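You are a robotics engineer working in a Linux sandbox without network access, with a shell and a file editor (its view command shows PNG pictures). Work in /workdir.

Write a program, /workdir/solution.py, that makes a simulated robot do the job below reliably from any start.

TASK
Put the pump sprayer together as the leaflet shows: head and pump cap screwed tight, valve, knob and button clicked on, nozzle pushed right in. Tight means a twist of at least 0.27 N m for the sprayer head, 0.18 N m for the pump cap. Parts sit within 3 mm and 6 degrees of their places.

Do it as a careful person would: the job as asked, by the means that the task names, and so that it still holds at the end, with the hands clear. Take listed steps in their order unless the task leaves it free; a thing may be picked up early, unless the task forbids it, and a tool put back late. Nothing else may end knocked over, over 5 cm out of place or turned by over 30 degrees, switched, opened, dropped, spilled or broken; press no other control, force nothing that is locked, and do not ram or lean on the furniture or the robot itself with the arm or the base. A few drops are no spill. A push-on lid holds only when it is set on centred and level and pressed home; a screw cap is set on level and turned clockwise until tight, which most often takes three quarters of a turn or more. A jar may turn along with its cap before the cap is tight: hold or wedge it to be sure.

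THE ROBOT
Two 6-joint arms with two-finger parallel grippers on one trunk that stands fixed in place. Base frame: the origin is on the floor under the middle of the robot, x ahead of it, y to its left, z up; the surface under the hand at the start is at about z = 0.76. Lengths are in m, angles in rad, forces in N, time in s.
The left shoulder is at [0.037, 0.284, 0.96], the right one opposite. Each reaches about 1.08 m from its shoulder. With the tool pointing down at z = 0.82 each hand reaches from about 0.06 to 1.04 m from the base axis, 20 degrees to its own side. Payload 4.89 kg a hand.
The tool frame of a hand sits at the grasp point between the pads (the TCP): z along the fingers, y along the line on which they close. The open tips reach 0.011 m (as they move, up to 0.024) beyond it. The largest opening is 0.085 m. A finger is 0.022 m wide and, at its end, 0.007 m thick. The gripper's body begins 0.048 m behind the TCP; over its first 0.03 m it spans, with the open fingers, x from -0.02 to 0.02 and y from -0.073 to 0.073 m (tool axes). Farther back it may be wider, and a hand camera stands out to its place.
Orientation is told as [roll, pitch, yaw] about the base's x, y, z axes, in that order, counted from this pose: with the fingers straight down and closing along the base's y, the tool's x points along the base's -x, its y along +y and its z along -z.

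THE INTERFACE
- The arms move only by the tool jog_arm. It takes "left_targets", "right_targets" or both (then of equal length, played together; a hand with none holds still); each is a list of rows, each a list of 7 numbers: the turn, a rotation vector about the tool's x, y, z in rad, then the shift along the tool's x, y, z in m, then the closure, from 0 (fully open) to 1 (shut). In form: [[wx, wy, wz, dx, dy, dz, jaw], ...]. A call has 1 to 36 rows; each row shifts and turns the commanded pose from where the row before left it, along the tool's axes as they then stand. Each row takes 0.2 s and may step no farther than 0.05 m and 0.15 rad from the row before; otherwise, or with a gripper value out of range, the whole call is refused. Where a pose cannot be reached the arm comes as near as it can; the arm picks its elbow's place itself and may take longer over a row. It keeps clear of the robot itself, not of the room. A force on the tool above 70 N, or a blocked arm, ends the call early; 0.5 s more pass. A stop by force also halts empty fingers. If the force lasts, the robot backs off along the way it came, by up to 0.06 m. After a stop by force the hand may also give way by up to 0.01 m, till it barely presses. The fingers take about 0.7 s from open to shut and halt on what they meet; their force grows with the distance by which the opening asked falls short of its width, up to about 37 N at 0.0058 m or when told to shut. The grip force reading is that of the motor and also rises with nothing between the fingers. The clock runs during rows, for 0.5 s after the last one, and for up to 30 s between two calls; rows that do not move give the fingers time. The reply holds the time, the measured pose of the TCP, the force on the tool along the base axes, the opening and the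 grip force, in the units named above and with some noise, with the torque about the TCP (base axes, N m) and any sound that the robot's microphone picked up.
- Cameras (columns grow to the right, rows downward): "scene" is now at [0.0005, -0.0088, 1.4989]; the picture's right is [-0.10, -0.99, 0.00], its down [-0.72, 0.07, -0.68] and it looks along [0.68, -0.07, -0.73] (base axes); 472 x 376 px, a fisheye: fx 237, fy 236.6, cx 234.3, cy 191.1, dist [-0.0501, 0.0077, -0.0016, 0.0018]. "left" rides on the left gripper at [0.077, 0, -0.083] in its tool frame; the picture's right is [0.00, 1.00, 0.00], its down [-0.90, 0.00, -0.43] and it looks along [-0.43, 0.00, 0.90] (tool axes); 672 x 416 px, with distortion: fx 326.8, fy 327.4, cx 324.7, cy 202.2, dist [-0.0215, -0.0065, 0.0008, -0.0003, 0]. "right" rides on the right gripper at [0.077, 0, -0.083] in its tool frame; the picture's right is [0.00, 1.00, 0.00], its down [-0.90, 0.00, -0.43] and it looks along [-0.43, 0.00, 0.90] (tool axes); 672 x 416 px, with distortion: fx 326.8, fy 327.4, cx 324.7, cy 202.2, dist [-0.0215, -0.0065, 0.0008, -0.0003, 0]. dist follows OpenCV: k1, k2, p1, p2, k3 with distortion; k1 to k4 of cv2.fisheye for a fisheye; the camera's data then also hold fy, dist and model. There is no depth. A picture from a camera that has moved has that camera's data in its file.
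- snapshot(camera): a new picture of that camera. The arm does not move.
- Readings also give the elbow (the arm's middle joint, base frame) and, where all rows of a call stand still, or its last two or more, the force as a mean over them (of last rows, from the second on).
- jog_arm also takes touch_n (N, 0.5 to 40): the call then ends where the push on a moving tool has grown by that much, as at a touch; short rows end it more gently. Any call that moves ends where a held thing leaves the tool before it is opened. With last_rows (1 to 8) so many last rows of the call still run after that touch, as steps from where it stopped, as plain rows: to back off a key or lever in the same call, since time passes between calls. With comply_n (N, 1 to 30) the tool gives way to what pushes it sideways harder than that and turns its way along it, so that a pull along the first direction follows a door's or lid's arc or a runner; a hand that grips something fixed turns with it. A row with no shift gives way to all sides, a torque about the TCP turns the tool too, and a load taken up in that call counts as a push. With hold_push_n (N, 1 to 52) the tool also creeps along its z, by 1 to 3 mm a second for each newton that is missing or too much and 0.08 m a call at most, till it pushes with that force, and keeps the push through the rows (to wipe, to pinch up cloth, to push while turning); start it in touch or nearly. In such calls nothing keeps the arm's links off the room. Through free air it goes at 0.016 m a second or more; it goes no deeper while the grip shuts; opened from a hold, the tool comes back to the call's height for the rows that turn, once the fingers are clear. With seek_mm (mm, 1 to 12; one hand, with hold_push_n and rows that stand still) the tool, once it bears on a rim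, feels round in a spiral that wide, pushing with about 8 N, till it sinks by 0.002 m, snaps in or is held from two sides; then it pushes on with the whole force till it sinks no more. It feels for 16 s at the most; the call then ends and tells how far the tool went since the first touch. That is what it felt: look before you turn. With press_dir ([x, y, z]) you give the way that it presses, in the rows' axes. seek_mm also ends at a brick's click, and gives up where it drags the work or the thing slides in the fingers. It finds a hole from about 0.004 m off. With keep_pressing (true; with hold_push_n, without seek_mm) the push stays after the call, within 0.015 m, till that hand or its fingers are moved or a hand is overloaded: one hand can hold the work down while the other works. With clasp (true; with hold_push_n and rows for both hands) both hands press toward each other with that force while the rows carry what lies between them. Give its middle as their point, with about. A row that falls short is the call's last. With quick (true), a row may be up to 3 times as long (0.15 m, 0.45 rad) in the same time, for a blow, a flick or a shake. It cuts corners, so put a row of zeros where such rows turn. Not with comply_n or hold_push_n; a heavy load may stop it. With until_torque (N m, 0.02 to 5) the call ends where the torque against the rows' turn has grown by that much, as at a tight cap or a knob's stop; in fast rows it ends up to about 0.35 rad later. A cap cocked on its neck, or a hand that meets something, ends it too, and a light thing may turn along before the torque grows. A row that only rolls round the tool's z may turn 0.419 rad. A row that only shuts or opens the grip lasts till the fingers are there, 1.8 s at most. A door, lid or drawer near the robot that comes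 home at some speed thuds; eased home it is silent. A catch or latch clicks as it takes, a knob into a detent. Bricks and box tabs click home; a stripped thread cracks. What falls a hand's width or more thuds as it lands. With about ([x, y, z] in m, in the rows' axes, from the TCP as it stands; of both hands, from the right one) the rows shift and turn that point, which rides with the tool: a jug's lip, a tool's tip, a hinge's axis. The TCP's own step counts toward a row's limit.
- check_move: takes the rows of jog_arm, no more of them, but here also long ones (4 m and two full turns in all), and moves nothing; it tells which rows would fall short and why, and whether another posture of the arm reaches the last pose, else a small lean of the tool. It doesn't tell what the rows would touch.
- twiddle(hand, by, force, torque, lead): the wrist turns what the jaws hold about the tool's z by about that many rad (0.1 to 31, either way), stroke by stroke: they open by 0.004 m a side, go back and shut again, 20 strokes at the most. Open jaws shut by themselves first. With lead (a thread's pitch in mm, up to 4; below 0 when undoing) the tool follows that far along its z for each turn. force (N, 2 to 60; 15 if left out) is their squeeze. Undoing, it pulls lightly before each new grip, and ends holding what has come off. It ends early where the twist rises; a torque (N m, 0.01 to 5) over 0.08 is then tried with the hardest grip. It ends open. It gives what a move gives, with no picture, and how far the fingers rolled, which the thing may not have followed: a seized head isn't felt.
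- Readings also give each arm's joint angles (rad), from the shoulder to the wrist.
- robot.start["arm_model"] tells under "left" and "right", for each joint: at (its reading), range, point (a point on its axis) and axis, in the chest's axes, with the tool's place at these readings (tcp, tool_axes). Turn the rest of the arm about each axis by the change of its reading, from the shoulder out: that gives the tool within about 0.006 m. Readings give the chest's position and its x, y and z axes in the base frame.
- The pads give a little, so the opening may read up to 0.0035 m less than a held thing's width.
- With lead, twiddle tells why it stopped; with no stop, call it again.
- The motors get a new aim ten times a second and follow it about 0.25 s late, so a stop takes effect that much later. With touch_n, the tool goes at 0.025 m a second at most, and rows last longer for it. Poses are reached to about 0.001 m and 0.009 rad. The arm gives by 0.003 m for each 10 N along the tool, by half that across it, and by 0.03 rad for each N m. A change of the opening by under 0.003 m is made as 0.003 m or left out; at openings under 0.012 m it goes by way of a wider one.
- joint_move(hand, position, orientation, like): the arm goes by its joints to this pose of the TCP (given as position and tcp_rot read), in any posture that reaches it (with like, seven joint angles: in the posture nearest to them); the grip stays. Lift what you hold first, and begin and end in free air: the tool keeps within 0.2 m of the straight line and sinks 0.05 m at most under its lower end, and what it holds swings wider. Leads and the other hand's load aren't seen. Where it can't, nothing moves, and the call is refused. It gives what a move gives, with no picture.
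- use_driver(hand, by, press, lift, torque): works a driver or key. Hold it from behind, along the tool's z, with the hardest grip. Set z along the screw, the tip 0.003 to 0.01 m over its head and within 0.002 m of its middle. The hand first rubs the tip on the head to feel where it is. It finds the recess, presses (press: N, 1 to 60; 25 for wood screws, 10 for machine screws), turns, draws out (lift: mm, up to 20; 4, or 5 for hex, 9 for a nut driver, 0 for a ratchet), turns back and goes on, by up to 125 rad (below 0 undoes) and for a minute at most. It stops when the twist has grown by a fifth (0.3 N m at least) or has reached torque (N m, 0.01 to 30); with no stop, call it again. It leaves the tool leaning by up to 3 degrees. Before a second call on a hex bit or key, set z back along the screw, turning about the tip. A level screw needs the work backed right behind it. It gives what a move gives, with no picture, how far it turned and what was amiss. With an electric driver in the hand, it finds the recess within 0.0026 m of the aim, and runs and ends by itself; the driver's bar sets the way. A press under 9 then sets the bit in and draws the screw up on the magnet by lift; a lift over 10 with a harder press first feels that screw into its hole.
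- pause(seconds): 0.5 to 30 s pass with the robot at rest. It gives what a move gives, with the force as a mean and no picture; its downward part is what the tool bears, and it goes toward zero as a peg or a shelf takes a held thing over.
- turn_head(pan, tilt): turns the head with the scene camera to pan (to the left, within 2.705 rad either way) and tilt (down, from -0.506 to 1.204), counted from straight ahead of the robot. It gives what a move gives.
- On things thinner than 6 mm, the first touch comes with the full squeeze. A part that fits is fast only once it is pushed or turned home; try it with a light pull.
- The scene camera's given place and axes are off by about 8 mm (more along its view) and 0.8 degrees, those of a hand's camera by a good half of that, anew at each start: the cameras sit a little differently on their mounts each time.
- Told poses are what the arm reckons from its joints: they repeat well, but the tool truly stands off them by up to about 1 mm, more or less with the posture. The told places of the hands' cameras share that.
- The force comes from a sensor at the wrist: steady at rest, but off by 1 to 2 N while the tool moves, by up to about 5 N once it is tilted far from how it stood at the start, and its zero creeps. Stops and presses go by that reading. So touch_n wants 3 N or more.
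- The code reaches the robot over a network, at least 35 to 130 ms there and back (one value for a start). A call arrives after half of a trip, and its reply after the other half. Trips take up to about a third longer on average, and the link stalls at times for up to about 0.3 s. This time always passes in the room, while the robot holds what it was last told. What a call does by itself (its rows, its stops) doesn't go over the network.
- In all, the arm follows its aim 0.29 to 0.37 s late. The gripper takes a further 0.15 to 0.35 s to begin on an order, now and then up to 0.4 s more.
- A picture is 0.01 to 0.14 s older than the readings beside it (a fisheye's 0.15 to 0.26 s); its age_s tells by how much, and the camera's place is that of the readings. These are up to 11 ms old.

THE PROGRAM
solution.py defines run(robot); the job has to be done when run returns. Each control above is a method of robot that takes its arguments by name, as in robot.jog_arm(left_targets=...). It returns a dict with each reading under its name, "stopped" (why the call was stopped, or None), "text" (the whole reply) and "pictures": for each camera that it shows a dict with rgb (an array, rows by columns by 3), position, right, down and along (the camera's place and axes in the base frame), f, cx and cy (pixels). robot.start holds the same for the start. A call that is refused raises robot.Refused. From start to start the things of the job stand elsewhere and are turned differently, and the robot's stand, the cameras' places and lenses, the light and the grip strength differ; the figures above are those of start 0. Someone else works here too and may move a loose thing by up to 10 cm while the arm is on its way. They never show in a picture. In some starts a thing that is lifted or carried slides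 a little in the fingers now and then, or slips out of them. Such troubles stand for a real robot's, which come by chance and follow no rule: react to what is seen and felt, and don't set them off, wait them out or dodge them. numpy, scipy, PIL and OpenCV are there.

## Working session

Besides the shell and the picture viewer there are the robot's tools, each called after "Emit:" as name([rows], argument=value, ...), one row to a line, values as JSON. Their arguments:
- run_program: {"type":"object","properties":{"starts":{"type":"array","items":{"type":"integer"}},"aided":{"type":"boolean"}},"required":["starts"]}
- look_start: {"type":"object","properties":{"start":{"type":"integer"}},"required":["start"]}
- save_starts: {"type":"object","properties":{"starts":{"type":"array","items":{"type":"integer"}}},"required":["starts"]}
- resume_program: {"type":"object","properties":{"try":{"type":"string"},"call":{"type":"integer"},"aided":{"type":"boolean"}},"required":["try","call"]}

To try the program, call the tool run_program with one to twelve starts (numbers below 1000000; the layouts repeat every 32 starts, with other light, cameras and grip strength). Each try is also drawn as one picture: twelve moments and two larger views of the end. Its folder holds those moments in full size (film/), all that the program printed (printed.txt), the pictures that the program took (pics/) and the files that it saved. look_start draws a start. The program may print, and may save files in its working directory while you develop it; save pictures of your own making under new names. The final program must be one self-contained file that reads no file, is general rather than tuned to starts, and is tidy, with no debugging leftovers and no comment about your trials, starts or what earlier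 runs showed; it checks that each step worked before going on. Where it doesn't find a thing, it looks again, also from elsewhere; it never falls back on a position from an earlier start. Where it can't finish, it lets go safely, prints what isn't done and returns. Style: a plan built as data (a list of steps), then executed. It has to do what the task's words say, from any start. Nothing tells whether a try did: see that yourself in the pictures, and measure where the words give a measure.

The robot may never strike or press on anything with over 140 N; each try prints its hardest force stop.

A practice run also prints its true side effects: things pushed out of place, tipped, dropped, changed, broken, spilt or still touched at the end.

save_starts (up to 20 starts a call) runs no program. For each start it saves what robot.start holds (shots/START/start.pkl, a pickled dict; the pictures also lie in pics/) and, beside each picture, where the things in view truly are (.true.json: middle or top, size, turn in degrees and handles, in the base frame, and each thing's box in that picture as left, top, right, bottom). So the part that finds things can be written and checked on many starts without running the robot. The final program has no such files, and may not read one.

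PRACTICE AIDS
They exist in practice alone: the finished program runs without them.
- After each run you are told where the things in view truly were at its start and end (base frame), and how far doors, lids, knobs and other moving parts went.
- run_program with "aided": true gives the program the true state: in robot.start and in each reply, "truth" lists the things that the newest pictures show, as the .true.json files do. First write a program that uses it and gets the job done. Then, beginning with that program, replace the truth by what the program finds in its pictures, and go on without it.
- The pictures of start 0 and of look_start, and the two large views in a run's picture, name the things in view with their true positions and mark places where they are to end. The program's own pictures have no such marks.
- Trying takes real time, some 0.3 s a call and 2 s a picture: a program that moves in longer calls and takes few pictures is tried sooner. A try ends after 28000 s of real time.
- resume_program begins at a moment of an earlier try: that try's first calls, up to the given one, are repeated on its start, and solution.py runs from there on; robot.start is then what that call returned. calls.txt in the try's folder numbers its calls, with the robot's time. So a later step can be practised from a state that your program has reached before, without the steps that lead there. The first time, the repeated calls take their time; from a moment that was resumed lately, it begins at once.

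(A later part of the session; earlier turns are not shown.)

```bash
cd /workdir; cat src/e_bench.py src/f_grasp.py
```

```text
from d_arm import *


# ---------------------------------------------------------------- the bench

SIDE = {'left': 1, 'right': -1}
OTHER = {'left': 'right', 'right': 'left'}

# Survey pictures of each hand: (x, y) looked at on its half of the board, distance, tilt of the view, its bearing.
SURVEY = (((0, 0.22), 0.36, 0.0, 0.0), ((0.02, 0.14), 0.33, 0.75, 0.0), ((0, 0.16), 0.33, 0.45, -1.5),
          ((0.03, 0.2), 0.36, 0.2, 2.6), ((0, 0.2), 0.34, 0.2, 1.3))
WIDER_SURVEY = (((0, 0.42), 0.38, 0.1, 0.0), ((0, 0.4), 0.36, 0.6, 0.8), ((0.2, 0.3), 0.42, 0.4, 0.0),
                ((0.18, 0.08), 0.4, 0.35, -1.0), ((-0.06, 0.05), 0.33, 0.5, -0.6), ((0.1, 0.04), 0.36, 0.5, -2.0))


def viewpoint(target, distance, tilt, bearing):
    """The tool pose whose camera sees the target clear of the fingers, `tilt` off the vertical, toward `bearing`."""
    axes = level(bearing, 0.3 - tilt)
    way = turn(Z * bearing) @ (X * math.sin(tilt) - Z * math.cos(tilt))
    return frame(axes, target - distance * way - axes @ CAMERA[:3, 3])


def find_board(views):
    """The board's pose, roughly: where a rectangle of its size is most surely greener than what is round it."""
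    cell, half = 4 * MM, np.array([0.125, 0.38])
    grid = np.stack(np.meshgrid(np.arange(0.25, 1.15, cell), np.arange(-0.8, 0.8, cell), [BOARD_HEIGHT],
                                indexing='ij'), -1)[:, :, 0]
    found = []
    for yaw in np.radians(np.arange(-12, 13, 2)):
        points, steps = (grid - grid.mean((0, 1))) @ turn(Z * yaw).T + grid.mean((0, 1)), 0
        for view in views:
            pixels = view.project(points)
            red = np.where(view.covers(pixels), sample(view.tint(), pixels)[..., 0], np.nan)
            steps = steps + np.nan_to_num(np.clip([np.roll(red, -2, k) - np.roll(red, 2, k) for k in (0, 1)], -0.2, 0.2))
        n = np.round(half / cell).astype(int)
        long, short = cv2.blur(steps[0], (2 * n[1], 1)), cv2.blur(steps[1], (1, 2 * n[0]))
        score = (np.roll(long, -n[0], 0) - np.roll(long, n[0], 0) + np.roll(short, -n[1], 1) - np.roll(short, n[1], 1))
        found.append((score.max(), frame(turn(Z * yaw), points[np.unravel_index(score.argmax(), score.shape)])))
    return max(found, key=lambda pair: pair[0])[1]


class Bench:
    """What is known of the bench and the things on it, and the moves that keep clear of them."""

    def __init__(self, robot):
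        self.robot, self.bodies, self.random = robot, {}, np.random.default_rng(0)
        self.steadying = None  # the hand that holds the sprayer still

    def known(self, *without):
        return [body for name, body in self.bodies.items() if name not in without]

    def pose_of(self, name):
        body = self.bodies[name]
        return self.robot.tool(body.hand) @ body.pose if body.hand else body.pose

    def obstacles(self, without=()):
        """The solids of all that is not in a hand."""
        if 'board' not in self.bodies:
            return box((300, 1500), (-900, 900), (700, 940)) + box((850, 1500), (-900, 900), (940, 1040))
        board = self.bodies['board'].pose
        solids = GROUND.at(board)
        for name, body in self.bodies.items():
            if name not in without and not body.hand:
                solids += (EASEL if name == 'leaflet' else body.shape).at(body.pose)
        return solids

    def space(self, hand, gap=None, without=(), load=None, alone=False):
        """The free space of an arm; `alone` takes the other arm to be parked."""
        robot, other = self.robot, OTHER[hand]
        held = [body for body in self.bodies.values() if body.hand == hand]
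        if load is None:
            load = np.vstack([apply(body.pose, body.shape.hull[::2]) for body in held] + [np.zeros((0, 3))])
        other_solids = robot.arms[other].solids(self.parking(other), FULL_GAP) if alone else robot.solids(other)
        other_solids += [solid for body in self.bodies.values() if body.hand == other and not alone
                         for solid in body.shape.at(robot.tool(other) @ body.pose)]
        if gap is None:
            gap = max(robot.gap(hand), (1 - robot.closures[hand]) * FULL_GAP)
        return Space(robot.arms[hand], self.obstacles(without), other_solids, gap, load)

    @staticmethod
    def parking(hand):
        return frame(level(), (0.38, 0.42 * SIDE[hand], 1.12))

    def is_free(self, hand):
        """Whether the hand holds nothing, so that it may be sent away."""
        return hand != self.steadying and all(body.hand != hand for body in self.bodies.values())

    def park(self, hand):
        if np.linalg.norm(difference(self.robot.tool(hand), self.parking(hand))) > 0.02:
            self.travel(hand, self.parking(hand), make_way=False)

    def travel(self, hand, goal, speed=0.2, make_way=True):
        """Go to a pose through free air, parking the other arm if it is in the way."""
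        stops = self.space(hand).route(self.robot.aims[hand], goal)
        if stops is None and make_way and self.is_free(OTHER[hand]):
            self.park(OTHER[hand])
            stops = self.space(hand).route(self.robot.aims[hand], goal)
        if stops is None:
            raise Trouble(f'no free way for the {hand} arm')
        stopped = self.robot.glide(hand, stops, speed)
        if not stopped and np.linalg.norm(difference(self.robot.tool(hand), goal)[3:]) > 3 * MM:
            stopped = self.robot.glide(hand, [goal], speed / 2)
        if stopped or np.linalg.norm(difference(self.robot.tool(hand), goal)[3:]) > 5 * MM:
            raise Trouble(f'the {hand} arm did not arrive: {stopped}')

    def move(self, hand, stops, speed=0.08, **options):
        """Go straight through way points that are known to be free of things. Tells why it was stopped, if it was."""
        robot, other = self.robot, OTHER[hand]
        tools = np.vstack([robot.arms[hand].between(a, b) for a, b in zip([robot.aims[hand]] + stops, stops)])
        if self.is_free(other) and Space(robot.arms[hand], [], robot.solids(other), robot.gap(hand)).room(tools).min() < -0.005:
            self.park(other)
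        return robot.glide(hand, stops, speed, **options)

    def back_out(self, hand):
        """Take an empty hand out from among the things, by the straight way that has most room."""
        space, tool = self.space(hand), self.robot.aims[hand]
        if space.room(tool[None])[0] < 0.015:
            ends = [shifted(tool, length * way) for length in (0.055, 0.03)
                    for way in (-tool[:3, 2], unit(Z - tool[:3, 2]), Z)]
            rooms = [space.room(space.arm.between(tool, end, 0.006)[1:]) for end in ends]
            scores = [min(room.min(), 2 * MM) + 0.05 * room[-1] - 0.1 * MM * k for k, room in enumerate(rooms)]
            self.move(hand, [ends[int(np.argmax(scores))]])

    def look_from(self, hand, goals):
        """A picture from the first of these poses that is free, or None."""
        goals = np.array(goals)
        self.robot.order_gap(hand, FULL_GAP)
        for goal in goals[self.space(hand, alone=True).room(goals) > 0.012]:
            self.travel(hand, goal)
            return self.robot.picture(hand)
        return None

    def observe(self, hand, points, subjects, views, tilts, distances=(0.17, 0.21, 0.26)):
        """One more picture of the points, from where it adds most to these views; None if there is no such place.

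        The bodies named in `subjects` are not counted as standing in the way.
        """
        robot, target, other = self.robot, points.mean(0), OTHER[hand]
        alone, now = self.is_free(other), {h: robot.tool(h) for h in HANDS}
        robot.order_gap(hand, FULL_GAP)
        goals = np.array([viewpoint(target, *where) for where in
                          itertools.product(distances, tilts, np.radians(np.arange(-180, 180, 15)))])
        for view in views:
            goals = goals[unit(goals[:, :3] @ CAMERA[:, 3] - target) @ unit(view.pose[:3, 3] - target) < 0.94]
        angles, spare, _ = robot.arms[hand].posture(goals)
        here = robot.arms[hand].posture(now[hand][None])[0][0]
        hiders = Shape([solid for body in self.known(*subjects) for solid in
                        body.shape.at(now[body.hand] @ body.pose if body.hand else body.pose)]
                       + ([] if alone else robot.solids(other)))

        def telling(eye):
            way, distance = unit(target - eye), np.linalg.norm(target - eye)
            free = np.mean(hiders.cast(eye, unit(points - eye)) > np.linalg.norm(points - eye, axis=1) - MM)
            return (np.eye(3) - np.outer(way, way)) * (free * 0.2 / distance) ** 2

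        known = 0.08 * np.eye(3) + sum(telling(view.pose[:3, 3]) for view in views)
        gains = [np.linalg.slogdet(known + telling(apply(goal, CAMERA[:3, 3])))[1] - 0.12 * np.abs(angle - here).sum()
                 - 0.15 * angle[2] ** 2 if left > 0.12 else -math.inf for goal, angle, left in zip(goals, angles, spare)]
        space, tries = self.space(hand, alone=alone), 6
        for k in np.argsort(gains)[::-1]:
            if gains[k] == -math.inf or not tries:
                break
            if space.room(goals[k:k + 1])[0] > 0.01:
                tries -= 1
                if space.route(robot.aims[hand], goals[k]):
                    if alone and self.space(hand).room(goals[k:k + 1])[0] < 0.01:
                        self.park(other)
                    self.travel(hand, goals[k])
                    return robot.picture(hand)
        return None

    def survey(self):
        """Find the board, the tank and the leaflet, and learn how the cameras sit. Returns the pictures."""
        views = [self.look_from(hand, [frame(level(), (0.56, 0.24 * SIDE[hand], 1.17))]) for hand in HANDS]
        pose = find_board(views)
        board, tank = Body(BOARD, pose), Body(TANK, pose @ TANK_PLACE)
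        self.bodies.update(board=board, tank=tank, room=Body(ROOM, pose), leaflet=Body(LEAFLET, pose @ place(125, -360, -8)))
        views += self.scan(SURVEY)
        self.calibrate(views)
        return views

    def scan(self, places):
        """Pictures of the bench, each hand taking those of its own half."""
        views, board = [], self.bodies['board'].pose
        for hand in HANDS:
            self.park(OTHER[hand])
            for (x, y), distance, tilt, bearing in places:
                target = apply(board, (x, y * SIDE[hand], 0))
                views.append(self.look_from(hand, [
                    viewpoint(target, distance + more, tilt * less, bearing * SIDE[hand] * less)
                    for less in (1, 0.8, 0.6, 0.4) for more in (0, 0.03, 0.06)]))
        return [view for view in views if view]

    def calibrate(self, views):
        board, tank = self.bodies['board'], self.bodies['tank']
        flat = doubt((0.002, 0.002, 0.03), (0.01, 0.01, 0.5 * MM))
        fit(views, [(board, flat)], [tank], (20, 14, 10), slack=3 * MM)
        tank.pose = board.pose @ TANK_PLACE
        matches = fit(views, [(board, flat), (tank, doubt((0.001, 0.001, 0.02), (3 * MM, 3 * MM, 0.5 * MM)))], [],
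                      (12, 8, 5, 3, 2, 2), slack=0.3 * MM, calibrate=True)
        if min(match.share for match in matches) < 0.55:
            raise Trouble('the board and the tank do not look as expected')
        self.bodies['room'].pose = board.pose
        spots = apply(board.pose, self.random.uniform((-0.12, -0.37, MM), (0.12, 0.37, MM), (600, 3)))
        for hand, camera in self.robot.cameras.items():
            camera.board_tint = np.median(np.vstack([
                sample(view.tint(), view.project(spots))[view.sees(spots, view.hiders([board, tank]))]
                for view in views if view.hand == hand]), axis=0)
        leaflets = [Body(LEAFLET, board.pose @ place(x, -360, -8)) for x in range(135, 216, 16)]
        shares = [fit(views, [(leaflet, doubt((0.003, 0.003, 0.1), (0.02, 0.02, MM)))], self.known('leaflet'),
                      (14, 10, 6, 4, 2), 0.01 * MM)[0].share for leaflet in leaflets]
        if max(shares) > 0.5:
            self.bodies['leaflet'] = leaflets[int(np.argmax(shares))]
from e_bench import *


# ---------------------------------------------------------------- choosing how to hold a part

UPRIGHT, ON_SIDE = (0, 0, 0), (0, QUARTER, 0)
LEAST_PLAY = 6 * MM  # by which the fingers must open to let go


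@dataclass(frozen=True)
class Zone:
    """A stretch along a part's z that the pads may close on, in mm. A flat one is gripped across one way only."""
    low: float
    high: float
    width: float
    y: float = 0
    across: float = None
    cost: float = 0


@dataclass(frozen=True, eq=False)
class Part:
    """A part of the sprayer. Heights are in m and count from its seat, along the seat's z."""
    name: str
    shape: Shape
    colour: str
    zones: tuple
    host: str                   # the thing that takes it
    seat: np.ndarray            # its place in the host's frame
    entry: float                # the height at which it first meets the sprayer
    catch: float = 0            # the height at which it stays when it is only set on
    shorts: tuple = (0,)        # heights at which it may be let go of, the best first
    rests: tuple = (ON_SIDE,)   # the turns with which it can be laid on the board
    stand: np.ndarray = None    # the holder on the board in which it comes
    over: str = None            # a thing that it is threaded over
    start_yaw: float = None     # for a part that is not round: how it is best turned when it is set on


@dataclass
class Goal:
    """The poses to which a part may be brought: it comes from `way`, for `entry` at least, and stops `shorts` before."""
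    poses: np.ndarray
    way: np.ndarray
    entry: float
    shorts: tuple


@dataclass
class Grasp:
    """A way to pick a part up: the tool's pose on it, the openings, and the way points in and out."""
    hand: str
    tool: np.ndarray
    width: float
    opening: float
    before: np.ndarray
    after: list


@functools.cache
def pad_points(gap_mm):
    """Points on the edges of the fingers' last joints."""
    fingers = gripper(gap_mm)[0]
    return fingers.surface(*fingers.creases(6 * MM)[:2])


def finger_room(shape, tools, gap, most=6 * MM):
    points = pad_points(round(gap / MM))
    return np.concatenate([shape.distance((points @ some[:, :3, :3].transpose(0, 2, 1) + some[:, None, :3, 3]).reshape(-1, 3),
                                          most).reshape(len(some), -1).min(1)
                           for some in np.array_split(tools, 1 + len(tools) // 200)]) if len(tools) else np.zeros(0)


@functools.cache
def holds(zone):
    """Tool poses on a zone, closing along the part's y, and how poor the pads' purchase is in each."""
    poses, costs = [], []
    line = np.linspace(-0.5, 0.5, 40) * (zone.high - zone.low)
    for slant, side, depth in itertools.product(np.radians(np.arange(0, 136, 15)), (-9, -6, -3, 0, 3, 6, 9),
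                                                (0, 2, 4, 6, 8.5, 11, 15, 20)):
        aside, deep = side + line * math.sin(slant), depth + line * math.cos(slant)
        covered = np.mean(np.clip(np.minimum(11 - np.abs(aside), deep) / 2.5, 0, 1)) * (zone.high - zone.low)
        if covered > min(7, 0.45 * (zone.high - zone.low)) and (slant or not side):
            axes = turn(Y * slant) @ DOWN
            spot = np.array([side * MM, 0, tip_of(zone.width * MM) - depth * MM])
            poses.append(frame(axes, Z * (zone.low + zone.high) / 2 * MM - axes @ spot))
            costs.append(zone.cost + 8 / min(covered, 16) + 0.02 * abs(side) + 0.002 * (depth - 10) ** 2)
    return np.array(poses), np.array(costs)


def grips(part, pose):
    """The ways to hold the part as it lies, zone by zone: (tool poses in the part's frame, their costs, width)."""
    flat = math.atan2(pose[2, 1], pose[2, 0])
    for zone in part.zones:
        poses, costs = holds(zone)
        angles = flat + np.radians(np.arange(0, 360, 15)) if zone.across is None else zone.across + np.array([0, math.pi])
        own = (place(y=zone.y) @ spun(angles)[:, None] @ poses).reshape(-1, 4, 4)
        tools = pose @ own
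        slant, lean = np.arccos(-own[:, 2, 2]), np.arccos(np.clip(-tools[:, 2, 2], -1, 1))
        costs = np.tile(costs, len(angles)) + 0.25 * slant ** 2 + 0.8 * lean ** 2 + 4 * tools[:, 2, 1] ** 2
        keep = (lean < 1.25) & (np.abs(tools[:, 2, 1]) < 0.55)
        yield own[keep], costs[keep], zone.width * MM


def scoops(part, pose):
    """As grips(), but closing on a small part from any side: good enough to lay it elsewhere."""
    points, middle = apply(pose, part.shape.hull), apply(pose, part.shape.middle)
    for yaw, roll in itertools.product(np.radians(np.arange(0, 180, 15)), (0, -0.25, 0.25)):
        axes = turn(Z * yaw) @ turn(X * roll)
        across = (points - middle) @ axes[:, 1]
        width, choices = round(np.ptp(across), 3), list(itertools.product(np.arange(-0.9, 1, 0.3), (-5, 0, 5), (3, 5, 8)))
        tools = [frame(axes @ turn(Y * lean) @ DOWN, middle) @ place(side, (across.min() + across.max()) / 2 / MM, depth)
                 for lean, side, depth in choices]
        costs = [lean ** 2 + 4 * roll ** 2 + 0.03 * abs(side) + 1 / depth + 60 * width for lean, side, depth in choices]
        yield inverse(pose) @ np.array(tools) @ frame(origin=-Z * tip_of(width)), np.array(costs), width


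class Planner:
    """Finds grasps that are free where the part lies and where it is to go."""

    def __init__(self, bench, part, ways=grips):
        self.bench, self.part, self.ways = bench, part, ways
        self.things = Shape(bench.obstacles((part.name,)))
        self.spaces = functools.cache(lambda hand, gap: bench.space(hand, gap, (part.name,), np.zeros((0, 3)), True))

    def room(self, hand, gap, tools):
        return self.spaces(hand, round(gap, 4)).room(np.array(tools))

    def candidates(self, pose):
        """(cost, tool pose in the part's frame, width, opening) of the grips with room for the fingers."""
        found = []
        for own, costs, width in self.ways(self.part, pose):
            room = finger_room(self.things, pose @ own, width)
            keep = room > 0.8 * MM
            keep[keep] = finger_room(self.part.shape, own[keep], width + 2 * MM) > 0.2 * MM
            own, costs, room = own[keep], costs[keep], room[keep]
            for play, price in ((0.018, 0), (0.012, 0.15), (0.007, 0.6)):
                left = np.minimum(room, finger_room(self.things, pose @ own, width + play))
                found += [(cost + price + 0.9 * MM / free, grip, width, width + play)
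                          for cost, grip, free in zip(costs, own, left) if free > 0.8 * MM]
        return sorted(found, key=lambda entry: entry[0])

    def placing(self, hand, held, width, goal):
        """The best of the goal's poses for a part so held, how short of it the hand must stop, the cost; or None."""
        angles, spare, _ = self.bench.robot.arms[hand].posture(goal.poses @ held)
        usable = (spare > 0.15) & ((goal.poses @ held)[:, 2, 2] < 0.3)
        poses, angles = goal.poses[usable], angles[usable]
        strain = 0.6 * angles[:, 2] ** 2 + 0.1 * angles[:, 3] ** 2 + 0.3 * angles[:, 1] + 0.2 / spare[usable]
        for short in goal.shorts:
            tools = frame(origin=goal.way * short) @ poses @ held
            room = np.minimum(*(finger_room(self.things, tools, width + play) for play in (0, LEAST_PLAY)))
            costs = strain + 2 * MM / np.maximum(room, 1e-6)
            for i in [i for i in np.argsort(costs) if room[i] > 0.4 * MM][:5]:
                above = [shifted(tools[i], goal.way * (goal.entry - short + 0.03) * k) for k in (0.15, 0.5, 1)]
                if self.room(hand, width + LEAST_PLAY, [tools[i], tools[i] @ place(z=-30)] + above).min() > 0.4 * MM:
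                    return poses[i], short, 0.4 * max(strain[i], 0) + 20 * (short - goal.shorts[0])
        return None

    def way_in(self, hand, tool, opening):
        """A pose from which the open fingers come straight onto the part, or None."""
        arm, body = self.bench.robot.arms[hand], Shape(self.part.shape.at(self.bench.bodies[self.part.name].pose))
        for way in (-tool[:3, 2], Z, unit(Z - tool[:3, 2])):
            tools = arm.between(tool, shifted(tool, 0.05 * way), 0.006)
            if self.room(hand, opening, tools).min() > 0.8 * MM and finger_room(body, tools, opening).min() > 1.5 * MM:
                return tools[-1]
        return None

    def way_out(self, hand, tool, width):
        """Way points that take the part clear of all round it, or None."""
        arm, pose = self.bench.robot.arms[hand], self.bench.bodies[self.part.name].pose
        load = apply(inverse(tool) @ pose, self.part.shape.skin(6 * MM))
        first, raised = (self.things.distance(apply(tool, load) + Z * up, 0.01) for up in (0, 2 * MM))
        outside = np.minimum(first, raised) > -0.5 * MM
        load, need = load[outside], np.minimum(first[outside], 1.5 * MM) - 0.7 * MM
        along = unit(pose[:3, 2] * (1, 1, 0) + 1e-6 * X)
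        draws = [turn(Z * k * QUARTER) @ along * length for length in (0.03, 0.06, 0.09, 0.12, 0.16) for k in range(4)]
        for shifts in [[0.045 * Z]] + [[0.005 * Z, draw + 0.005 * Z, draw + 0.045 * Z] for draw in draws]:
            stops = [shifted(tool, shift) for shift in shifts]
            tools = np.vstack([arm.between(a, b, 0.005) for a, b in zip([tool] + stops, stops)])
            high = np.array([shifted(stops[-1], Z * height) for height in np.arange(0, 0.1, 0.008)])
            if (all(np.all(self.things.distance(apply(t, load), 0.003) > need) for t in (*high, *tools))
                    and self.room(hand, width, tools[::2]).min() > 0.5 * MM):
                return stops
        return None

    def options(self, pose, whim):
        """(cost, hand, tool pose in the part's frame, width, opening) of the grips that an arm can reach."""
        candidates = [(cost, grip @ flip, *gaps) for cost, grip, *gaps in self.candidates(pose)
                      for flip in spun((0, math.pi))]
        for hand in HANDS if candidates else ():
            angles, spare, _ = self.bench.robot.arms[hand].posture(pose @ np.array([c[1] for c in candidates]))
            bias = -0.6 * SIDE[hand] * pose[1, 3] + whim * self.bench.random.random()
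            liked = unit(self.bench.random.normal(size=3))
            for (cost, grip, *gaps), angle, left in zip(candidates, angles, spare):
                if left > 0.12:
                    yield cost + bias + 0.03 * angle[3] ** 2 + 0.05 / left + whim * liked @ grip[:3, 2], hand, grip, *gaps

    def choose(self, goal, whim=0.0):
        """The cheapest grasp with which the part can be brought to the goal, or None; a whim varies the choice."""
        pose, placings = self.bench.bodies[self.part.name].pose, {}
        queue = sorted((cost, k, False, rest) for k, (cost, *rest) in enumerate(self.options(pose, whim)))[:4000]
        while queue:
            cost, k, priced, (hand, grip, width, opening) = heapq.heappop(queue)
            tool, telling = pose @ grip, grip[2] if self.part.start_yaw is None else grip[:3].ravel()
            key = (hand, width, *np.round([*telling, math.hypot(*grip[:2, 3])], 4))
            if (priced or key not in placings) and any(self.room(hand, gap, [tool])[0] < 0.8 * MM for gap in (opening, width)):
                continue
            if key not in placings:
                placings[key] = self.placing(hand, grip, width, goal)
            if priced:
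                before = self.way_in(hand, tool, opening)
                after = self.way_out(hand, tool, width) if before is not None else None
                if after:
                    self.cost, self.short = cost, placings[key][1]  #DEV
                    return Grasp(hand, tool, width, opening, before, after)
            elif placings[key]:
                heapq.heappush(queue, (cost + placings[key][2], k, True, (hand, grip, width, opening)))
        return None


PARTS = {part.name: part for part in (
    Part('head', HEAD, 'blue', (Zone(16, 39, 53.6), Zone(0, 15.8, 58.6, cost=0.1), Zone(-20, 10, 16.8, -71.3, 0, 0.5),
                                Zone(20.5, 36.6, 20, -48, QUARTER, 0.8)),
         'tank', place(z=129.1), 16.3 * MM, 7.5 * MM, (7.5 * MM,), ((-0.43, 0, 0), ON_SIDE, (0, -QUARTER, 0)),
         start_yaw=math.radians(-10)),
    Part('nozzle', NOZZLE, 'yellow', (Zone(0, 29.7, 16), Zone(8, 22, 16), Zone(17, 29.7, 16)),
         'head', SPOUT @ place(z=55.7), 26 * MM, 0, (0, 10 * MM), stand=NOZZLE_PLACE),
    Part('knob', KNOB, 'red', (Zone(15, 25, 42),), 'rod', place(z=123), 12 * MM, 2 * MM, rests=(UPRIGHT, ON_SIDE)),
    Part('button', BUTTON, 'yellow', (Zone(0, 13.2, 19),),
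         'head', PIN @ place(z=38), 7 * MM, 3.3 * MM, (0, 3 * MM), (UPRIGHT, ON_SIDE)),
    Part('valve', VALVE, 'red', (Zone(0, 11, 15.8),), 'tank', BOSS @ place(z=117.4), 8.2 * MM, 6.5 * MM, (0, 3 * MM)),
    Part('cap', CAP, 'black', (Zone(0, 23.8, 42.6),),
         'head', place(z=43.5), 57 * MM, 6.2 * MM, (6.2 * MM,), (UPRIGHT, ON_SIDE), over='rod'),
    Part('barrel', BARREL, 'grey', (Zone(-9.5, 0, 32), Zone(-34, -11, 24.2), Zone(-55, -33, 24.2, cost=0.4)),
         'head', place(z=60.5), 168.5 * MM, 0, tuple(np.array([0, 6, 12, 20, 28, 38, 48]) * MM)),
    Part('rod', ROD, None, (Zone(112, 135, 7.8),), 'barrel', place(z=-95), 95 * MM, stand=ROD_PLACE))}
```

```bash
cd /workdir; cat src/g_find.py src/h_hand.py
```

```text
from f_grasp import *


def note(*words): pass  #DEV


# ---------------------------------------------------------------- keeping track of the parts

SURE, FAIR = 0.55, 0.45  # the share of its outline that must show for a part to be found, and to be still there
SIDE_VIEWS = (0.8, 1.05, 1.3)


class Finder(Bench):
    """Finds the parts: on the bench, in a hand and on the sprayer."""

    def __init__(self, robot):
        super().__init__(robot)
        self.mounted = set()

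    def seat_of(self, part):
        return self.bodies[part.host].pose @ part.seat

    def offset_of(self, part, seat=None):
        """How a part stands to its seat: its height above it, how far it is off its axis, and its tilt."""
        pose = inverse(self.seat_of(part) if seat is None else seat) @ self.pose_of(part.name)
        return pose[2, 3], math.hypot(*pose[:2, 3]), math.acos(np.clip(pose[2, 2], -1, 1))

    def is_on(self, part):
        """Whether the part is on its seat, though perhaps not yet home."""
        if part.name not in self.bodies or self.bodies[part.name].hand:
            return False
        height, aside, tilt = self.offset_of(part)
        return -5 * MM < height < max(part.catch, part.shorts[-1]) + 3 * MM and aside < 4 * MM and tilt < 0.15

    def visible_points(self, name):
        """Points on a part, without those that lie inside something else."""
        points = apply(self.pose_of(name), scattered(self.bodies[name].shape.hull, 60))
        outside = Shape(self.obstacles((name,))).distance(points) > -MM
        return points[outside] if outside.sum() > 3 else points

    def nearer_hand(self, name):
        return 'left' if self.pose_of(name)[1, 3] > self.bodies['tank'].pose[1, 3] else 'right'

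    def look_at(self, hand, points, name, tilts, views=()):
        """These views and two more of the points, which belong to the named thing."""
        views, distances = list(views), np.array([0.16, 0.2, 0.25]) + 0.4 * np.ptp(points, axis=0).max()
        for _ in range(2):
            view = self.observe(hand, points, (name,), views, tilts, distances)
            views += [view] if view else []
        return views

    def refit(self, views, name, trials, reaches=(8, 4, 3, 2, 2), hosts=(), **options):
        """Fit a part, with the things it is to meet, from each (pose, doubt, bonus); keep the best and return its match."""
        bodies, results = [self.bodies[n] for n in (name, *hosts)], []
        starts = [aligned(host.pose, Z) for host in bodies[1:]]
        for pose, spread, bonus in trials:
            for body, start in zip(bodies, [pose] + starts):
                body.pose = start
            free = [(bodies[0], spread)] + [(host, doubt((0.004, 0.004, 0.02), MM)) for host in bodies[1:]]
            match = fit(views, free, self.known(name, *hosts), reaches, **options)[0]
            results.append((match.share + bonus, match, [body.pose for body in bodies]))
        note('  refit', name, len(views), ' '.join('%.2f/%d' % (r[1].share, r[1].count) for r in results))  #DEV
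        _, match, poses = max(results, key=lambda result: result[0])
        for body, pose in zip(bodies, poses):
            body.pose = pose
        return match

    def loose_doubt(self, name):
        body = self.bodies[name]
        return doubt(0.3, 0.01, -body.pose[:3, :3] @ body.shape.middle)

    def settle(self, views, name):
        """Fit a loose part, taking a stubby one to rest flat on the board or the table if the pictures allow that."""
        body = self.bodies[name]
        match = self.refit(views, name, [(body.pose, self.loose_doubt(name), 0)])
        axis = body.pose[:3, 2]
        flat = max((Z, -Z, unit(axis * (1, 1, 0))), key=lambda direction: direction @ axis)
        pose = aligned(body.pose, flat, body.shape.middle)
        sink = min(self.levels() - apply(pose, body.shape.hull)[:, 2].min(), key=abs)
        if body.shape.length < STUBBY and flat @ axis > 0.96 and abs(sink) < 3 * MM:
            resting = doubt((0.004, 0.004, 0.3), (5 * MM, 5 * MM, 0.4 * MM))
            match = self.refit(views, name, [(shifted(pose, sink * Z), resting, 0.05), (body.pose, doubt(0.02, MM), 0)],
                               (4, 3, 2, 2))
        return match

    def levels(self):
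        return self.bodies['board'].pose[2, 3] - np.array([0, 8 * MM])

    def take_stock(self, views, reach=(0.24, 0.5), again=()):
        """Check in pictures of the whole bench that the loose parts lie where they did, and search for the others."""
        board = self.bodies['board'].pose
        loose = [part for part in PARTS.values() if part.name not in self.mounted]
        for part in loose:
            if part.name not in self.bodies and part.stand is not None:
                self.bodies[part.name] = Body(part.shape, board @ part.stand, part.colour)
                if self.refit(views, part.name, [(board @ part.stand, doubt(0.03, MM), 0)], (3, 2, 2)).share < FAIR:
                    del self.bodies[part.name]
            elif part.name in self.bodies:
                trial = (self.bodies[part.name].pose, doubt(0.05, 2 * MM), 0)
                match = self.refit(views, part.name, [trial], (4, 3, 2))
                if match.share < FAIR and (match.count > 30 or part.name in again):
                    del self.bodies[part.name]
        for part in loose:
            if part.name not in self.bodies:
                self.search_for(part, views, board[:2, 3] - (0.2, reach[1]), board[:2, 3] + reach, self.levels())

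    def search_for(self, part, views, low, high, rests):
        body, match = search(views, part.shape, part.colour or 'black', self.known(part.name), low, high, rests, self.random)
        note(' search', part.name, '%.2f/%d' % (match.share, match.count), body and body.pose[:3, 2:].T)  #DEV
        if match.share > SURE:
            self.bodies[part.name] = replace(body, colour=part.colour)

    def find(self, part):
        """Look for a part whose place is in doubt: on the sprayer if it was near that, then on and round the board."""
        tank = self.bodies['tank'].pose[:3, 3]
        if part.name in self.bodies:
            away = self.pose_of(part.name)[:3, 3] - tank
            if away[2] > 0.08 and math.hypot(*away[:2]) < 0.12 and self.find_on_sprayer(part):
                return
        self.bodies.pop(part.name, None)
        views = self.scan(SURVEY)
        self.take_stock(views)
        if part.name not in self.bodies:
            self.take_stock(views + self.scan(WIDER_SURVEY), (0.4, 0.6))
        if part.name not in self.bodies:
            raise Trouble(f'the {part.name} is nowhere to be seen')

    def find_on_sprayer(self, part):
        """Look whether a part is on its seat or has come to lie near it."""
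        body, seat = self.bodies[part.name], self.seat_of(part)
        own = seat @ frame(aligned(inverse(seat) @ body.pose, Z)[:3, :3])
        body.pose = own @ frame(origin=Z * part.catch)
        views = [view for hand in HANDS for view in self.look_at(hand, self.visible_points(part.name), part.name, SIDE_VIEWS)]
        heights = np.unique([0, part.catch, *part.shorts, min(part.entry, 0.05)])
        spread = doubt(0.1, (1.5 * MM, 1.5 * MM, 5 * MM), axes=seat[:3, :3])
        match = self.refit(views, part.name, [(own @ frame(origin=Z * h), spread, 0) for h in heights], slack=0.4 * MM)
        if match.share < SURE:
            del self.bodies[part.name]
            tank = self.bodies['tank'].pose[:3, 3]
            self.search_for(part, views, tank[:2] - 0.11, tank[:2] + 0.11, tank[2] + np.arange(0.1, 0.21, 0.01))
        return part.name in self.bodies

    def look_closely(self, part):
        """Measure where a loose part lies. Returns the pictures."""
        name, hand = part.name, self.nearer_hand(part.name)
        self.park(OTHER[hand])
        views, body = self.look_at(hand, self.visible_points(name), name, (0.25, 0.5, 0.75)), self.bodies[name]
        if body.shape.length < STUBBY:
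            self.refit(views, name, [(body.pose, self.loose_doubt(name), 0)])
            trials = [(pose, doubt(0.3, 0.01), 0.02 * pose[2, 2]) for pose in variants(body.shape, body.pose)]
            self.refit(views, name, [(body.pose, doubt(0.3, 0.01), 0.04 + 0.02 * body.pose[2, 2])] + trials, (8, 4, 3, 2))
        if self.settle(views, name).share < FAIR:
            raise Trouble(f'the {name} is not where it was')
        note(' lies', name, body.pose[:3, 3] * 1e3, 'tilt %.1f' % math.degrees(math.acos(min(1, body.pose[2, 2]))))  #DEV
        return views

    def held_trials(self, name):
        """First poses for a held part: it may be where it was gripped, or have slid between the pads."""
        pose = self.bodies[name].pose
        lever = pose[:3, 3] - (0, 0, 0.012)
        return [(pose, doubt((0.015, 0.03, 0.015), (MM, 0.6 * MM, MM), lever), 0.04),
                (pose, doubt((0.05, 0.3, 0.05), (6 * MM, 1.5 * MM, 6 * MM), lever), 0)]

    def see_in_hand(self, name):
        """Look at a held part with that hand's camera, and tell whether it is there."""
        body = self.bodies[name]
        views, pose, trials = [self.robot.picture(body.hand)], body.pose, self.held_trials(name)
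        match = self.refit(views, name, trials)
        if match.share < SURE + 0.1:
            down = -self.robot.tool(body.hand)[2, :3] * (1, 0, 1)
            slides = [shifted(frame(turn(Y * pitch), Z * 0.012) @ shifted(pose, -Z * 0.012), down * slide)
                      for pitch in (0, -0.3, 0.3) for slide in (0, 5 * MM, 10 * MM, 16 * MM)]
            match = self.refit(views, name, [(body.pose, trials[0][1], 0.08)] + [(s, trials[1][1], 0) for s in slides],
                               (14, 8, 4, 3, 2))
        note(' in hand', name, difference(body.pose, pose) * 1e3)  #DEV
        return match.share > FAIR or match.count < 15

    def inspect(self, part):
        """Look at a part that has been put on the sprayer. Returns how high above its seat it stands."""
        body, seat, points = self.bodies[part.name], self.seat_of(part), self.visible_points(part.name)
        views = self.look_at(self.nearer_hand(part.name), points, part.name, SIDE_VIEWS)
        own = seat @ frame(aligned(inverse(seat) @ body.pose, Z)[:3, :3])
        spread = doubt((0.03, 0.03, 0.1), (MM, MM, 4 * MM), axes=seat[:3, :3])
        trials = [(own @ frame(origin=Z * height), spread, 0) for height in {0, part.catch}]
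        match = self.refit(views, part.name, trials, hosts=(part.host,), slack=0.3 * MM, focus=points.mean(0))
        note(' inspect', part.name, np.array(self.offset_of(part)) * (1e3, 1e3, 57.3))  #DEV
        if match.share < FAIR or not self.is_on(part):
            raise Trouble(f'the {part.name} is not on its seat')
        return self.offset_of(part)[0]
from g_find import *


# ---------------------------------------------------------------- handling the parts

ALL_ROUND = spun(np.radians(np.arange(0, 360, 15)))


class Handler(Finder):
    """Picks the parts up, lays them down and sets them on the sprayer."""

    def __init__(self, robot):
        super().__init__(robot)
        self.whim = 0.0  # grows with each failure, so that another grasp is tried

    def seatings(self, part):
        """The goals that lead onto a part's seat, the best first."""
        seat = self.seat_of(part)
        turns = [ALL_ROUND] if part.start_yaw is None else [spun([part.start_yaw]), ALL_ROUND[[-4, -3, -2, 0, 1, 2]], ALL_ROUND]
        return [Goal(seat @ some, seat[:3, 2], part.entry, part.shorts) for some in turns]

    def resting_places(self, part):
        """Goals on the free stretches of the board, one for each way in which the part can rest."""
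        board, here = self.bodies['board'].pose, self.pose_of(part.name)[:2, 3]
        things = Shape([s for body in self.known(part.name) if not body.hand for s in body.shape.at(body.pose)])
        spots = np.array(list(itertools.product(np.arange(-0.08, 0.09, 0.02), np.arange(-0.32, 0.33, 0.02), [0])))
        for rest in part.rests:
            poses = []
            for turned in ALL_ROUND[::3] @ frame(turn(rest)):
                points = apply(turned, part.shape.hull)
                shift = -np.r_[apply(turned, part.shape.middle)[:2], points[:, 2].min()]
                points = spots[:, None] + scattered(points, 30) + shift
                free = things.distance(apply(board, points.reshape(-1, 3)), 0.06).reshape(len(spots), -1).min(1)
                inside = (np.array([0.125, 0.38]) - np.abs(points[..., :2])).min((1, 2))
                worth = np.minimum(free, 1.5 * inside) - 0.04 * np.linalg.norm(apply(board, spots)[:, :2] - here, axis=1)
                poses += [board @ shifted(turned, spots[k] + shift) for k in np.argsort(-worth)[:2] if free[k] > 0.012]
            rolls = ALL_ROUND if part.start_yaw is None else ALL_ROUND[:1]
            if poses:
                yield Goal((np.array(poses)[:, None] @ rolls).reshape(-1, 4, 4), Z, 0.02, (MM,))

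    def plan_grasp(self, part, goals, ways=grips):
        planner = Planner(self, part, ways)
        grasp = next(filter(None, (planner.choose(goal, self.whim) for goal in goals)), None)
        if grasp: note(' grasp', part.name, grasp.hand, 'w %.0f+%.0f slant %.0f cost %.2f short %.0f' % (grasp.width * 1e3, (grasp.opening - grasp.width) * 1e3, math.degrees(math.acos(np.clip(-grasp.tool[:3, 2] @ self.bodies[part.name].pose[:3, 2], -1, 1))), planner.cost, planner.short * 1e3), len(grasp.after))  #DEV
        return grasp

    def plan_placing(self, part, goals):
        body, planner = self.bodies[part.name], Planner(self, part)
        placings = (planner.placing(body.hand, inverse(body.pose), self.robot.gap(body.hand), goal) for goal in goals)
        return next(filter(None, placings), None)

    def fetch(self, part):
        """Get a part into a hand so that it can be put on, laying it or its neighbours elsewhere first if need be."""
        for _ in range(4):
            views = self.look_closely(part)
            grasp = self.plan_grasp(part, self.seatings(part))
            if grasp:
                self.pick(part, grasp, views)
                if not self.is_well_held(part):
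                    raise Trouble(f'the {part.name} has slipped in the fingers')
                return
            self.rearrange(part, views)
        raise Trouble(f'the {part.name} cannot be gripped so that it could be put on')

    def rearrange(self, part, views):
        """Lay a part that is awkward to grip in a better place, or else one that is in the way of the fingers."""
        points = self.visible_points(part.name)
        gaps = {name: Shape(body.shape.at(body.pose)).distance(points, 0.06).min() for name, body in self.bodies.items()
                if name in PARTS and name not in self.mounted}
        for other in [part] + [PARTS[name] for name in sorted(gaps, key=gaps.get) if name != part.name and gaps[name] < 0.05]:
            seen = views if other is part else self.look_closely(other)
            grasp = self.plan_grasp(other, self.resting_places(other))
            if not grasp and other.shape.length < STUBBY:
                grasp = self.plan_grasp(other, self.resting_places(other), scoops)
            if grasp:
                self.pick(other, grasp, seen)
                return self.lay_down(other)
        raise Trouble(f'there is no room to grip the {part.name}')

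    def pick(self, part, grasp, views):
        robot, body, hand = self.robot, self.bodies[part.name], grasp.hand
        planned = body.pose
        robot.order_gap(hand, grasp.opening)
        self.travel(hand, grasp.before)
        view = robot.picture(hand)
        match = self.refit([view], part.name, [(planned, doubt(0.02, 1.5 * MM), 0)], (6, 4, 2))
        if match.share < 0.4 and match.count > 15 or np.linalg.norm(body.pose[:3, 3] - planned[:3, 3]) > 4 * MM:
            raise Trouble(f'the {part.name} has moved')
        self.refit([*views, view], part.name, [(planned, doubt(0.01, MM), 0)], (4, 3, 2), slack=0.3 * MM)
        shift = apply(body.pose @ inverse(planned), grasp.tool[:3, 3]) - grasp.tool[:3, 3]
        tool = shifted(grasp.tool, shift)
        stopped = self.move(hand, [shifted(tool, 0.4 * (grasp.before - grasp.tool)[:3, 3]), tool], touch_n=8)
        if stopped and np.linalg.norm(difference(robot.tool(hand), tool)[3:]) > 2 * MM:
            raise Trouble(f'the fingers met something on the way to the {part.name}')
        robot.open_to(hand, 0)
        note(' gripped', part.name, 'gap %.1f' % (robot.gap(hand) * 1e3), shift * 1e3, difference(robot.tool(hand), tool)[3:] * 1e3, robot.force(hand), stopped)  #DEV
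        if not 0.5 * grasp.width < robot.gap(hand) < grasp.width + 3.5 * MM:
            robot.open_to(hand, grasp.opening)
            raise Trouble(f'the fingers did not close on the {part.name}')
        held = inverse(robot.tool(hand)) @ body.pose
        held[1, 3] = (inverse(grasp.tool) @ planned)[1, 3]  # the pads centre what they close on
        body.hand, body.pose = hand, held
        stopped = self.move(hand, [shifted(stop, shift) for stop in grasp.after], touch_n=15)
        if stopped or robot.gap(hand) < 3 * MM:
            raise Trouble(f'the {part.name} did not come up with the hand')

    def is_well_held(self, part):
        gap = self.robot.gap(self.bodies[part.name].hand)
        return min(abs(gap - zone.width * MM) for zone in part.zones) < 3.5 * MM and self.see_in_hand(part.name)

    def release(self, part):
        """Open the fingers as far as there is room, and take the hand away."""
        robot, body = self.robot, self.bodies[part.name]
        hand, tool, gap = body.hand, robot.tool(body.hand), robot.gap(body.hand)
        things = Shape(self.obstacles())
        play = next((p for p in (0.018, 0.012) if finger_room(things, tool[None], gap + p)[0] > MM), LEAST_PLAY)
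        body.hand, body.pose = None, tool @ body.pose
        robot.open_to(hand, gap + play)
        self.back_out(hand)

    def lay_down(self, part):
        """Lay a held part on a free stretch of the board, feeling for it."""
        body = self.bodies[part.name]
        placing = self.plan_placing(part, self.resting_places(part))
        if placing is None:
            placing = self.plan_placing(part, self.any_rest(part))
        if placing is None:
            raise Trouble(f'there is no place to lay the {part.name} down')
        tool = placing[0] @ inverse(body.pose)
        self.travel(body.hand, shifted(tool, 0.05 * Z))
        self.move(body.hand, [shifted(tool, -MM * Z)], touch_n=4)
        self.release(part)

    def any_rest(self, part):
        """Goals on the board for a held part, with the hand pointing straight down however that leaves the part."""
        held = DOWN @ self.bodies[part.name].pose[:3, :3]
        for goal in self.resting_places(replace(part, rests=(turn_of(held),))):
            yield replace(goal, shorts=(MM, 0.01, 0.02))

    def hover(self, part, seat, height):
        """The tool pose that holds the part so high above the seat."""
        return seat @ frame(origin=Z * height) @ inverse(self.bodies[part.name].pose)

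    def measure(self, part, seat):
        """Look at the held part and its seat with both hands' cameras. Returns the seat as it is seen."""
        hand, own = self.bodies[part.name].hand, inverse(self.bodies[part.host].pose) @ seat
        hull = part.shape.hull
        end = scattered(hull[hull[:, 2] < hull[:, 2].min() + 0.015], 20)
        points = np.vstack([apply(self.pose_of(part.name), end), apply(seat @ frame(origin=Z * (part.entry + MM)), end)])
        views = self.look_at(OTHER[hand], points, part.name, SIDE_VIEWS, [self.robot.picture(hand)])
        before = self.bodies[part.name].pose, self.bodies[part.host].pose  #DEV
        match = self.refit(views, part.name, self.held_trials(part.name), (8, 4, 3, 2, 2, 2),
                           list(filter(None, (part.host, part.over))), slack=0.4 * MM, focus=points.mean(0))
        note(' measure', part.name, difference(self.bodies[part.name].pose, before[0]) * 1e3, difference(self.bodies[part.host].pose, before[1]) * 1e3)  #DEV
        if match.share < FAIR:
            raise Trouble(f'the {part.name} has shifted in the fingers')
        return self.bodies[part.host].pose @ own

    def bring(self, part):
        """Carry a held part to just before its seat and line it up. Returns the seat, and how short of it to stop."""
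        hand = self.bodies[part.name].hand
        placing = self.plan_placing(part, self.seatings(part))
        if placing is None:
            raise Trouble(f'the {part.name} cannot be put on as it is held')
        seat, short, _ = placing
        self.travel(hand, self.hover(part, seat, part.entry + 0.03))
        if not self.is_well_held(part):
            raise Trouble(f'the {part.name} has shifted in the fingers')
        for _ in range(3):
            if self.move(hand, [self.hover(part, seat, part.entry + 0.01)], touch_n=5):
                raise Trouble(f'the {part.name} met something before its seat')
            seat = self.measure(part, seat)
            height, aside, tilt = self.offset_of(part, seat)
            if abs(height - part.entry - 0.01) < 4 * MM and aside < 4 * MM and tilt < 0.06:
                break
        return seat, short

    def set_on(self, part, seat, short):
        """Lower a part that has been lined up onto its seat, feeling for the way in if it meets a rim."""
        robot, hand, way = self.robot, self.bodies[part.name].hand, -seat[:3, 2]
        lean = np.zeros(3)
        if part.over:
            guide = self.bodies[part.over]
            lean = (apply(guide.pose, Z * guide.shape.hull[:, 2].max()) - seat[:3, 3]) * (1, 1, 0)
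        goal = max(short, part.catch)
        lowest = goal - 3 * MM if short <= part.catch else short
        stops = [shifted(self.hover(part, seat, height), lean) for height in (part.entry + 3 * MM, (part.entry + goal) / 2)]
        self.move(hand, stops[:1], 0.03, touch_n=5)
        self.move(hand, stops[1:] * bool(part.over) + [self.hover(part, seat, lowest)], touch_n=5)
        for tries in (2, 1, 0):
            height = self.offset_of(part, seat)[0]
            note(' set on', part.name, np.array(self.offset_of(part, seat)) * (1e3, 1e3, 57.3), 'goal %.1f' % (goal * 1e3), robot.force(hand), (robot.reading['stopped'] or '')[:60])  #DEV
            if robot.gap(hand) < 3 * MM:
                raise Trouble(f'the {part.name} has left the fingers')
            if height < goal + np.clip(0.5 * (part.entry - goal), 1.2 * MM, 3 * MM):
                return
            if tries:
                robot.push(hand, way, 8, seek_mm=3)
                note(' seek', robot.reading['text'][-300:].split('\n')[-1], robot.reading['stopped'])  #DEV
                rest = self.offset_of(part, seat)[0] - lowest
                self.move(hand, [shifted(robot.aims[hand], way * max(rest, 0))], touch_n=5)
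        raise Trouble(f'the {part.name} does not go on')

    def draw_back(self, part):
        """Take a held part off its seat, or up from the bench."""
        hand, way, length = self.bodies[part.name].hand, Z, 0.0
        if part.host in self.bodies and part.host in self.mounted | {'tank'}:
            height, aside, _ = self.offset_of(part)
            if aside < 0.02 and -0.02 < height:
                way, length = self.seat_of(part)[:3, 2], part.entry + 0.03 - height
        length = max(length, self.levels()[0] + 0.04 - apply(self.pose_of(part.name), part.shape.hull)[:, 2].min())
        if length > 0:
            self.move(hand, [shifted(self.robot.aims[hand], way * length)], touch_n=15)
```

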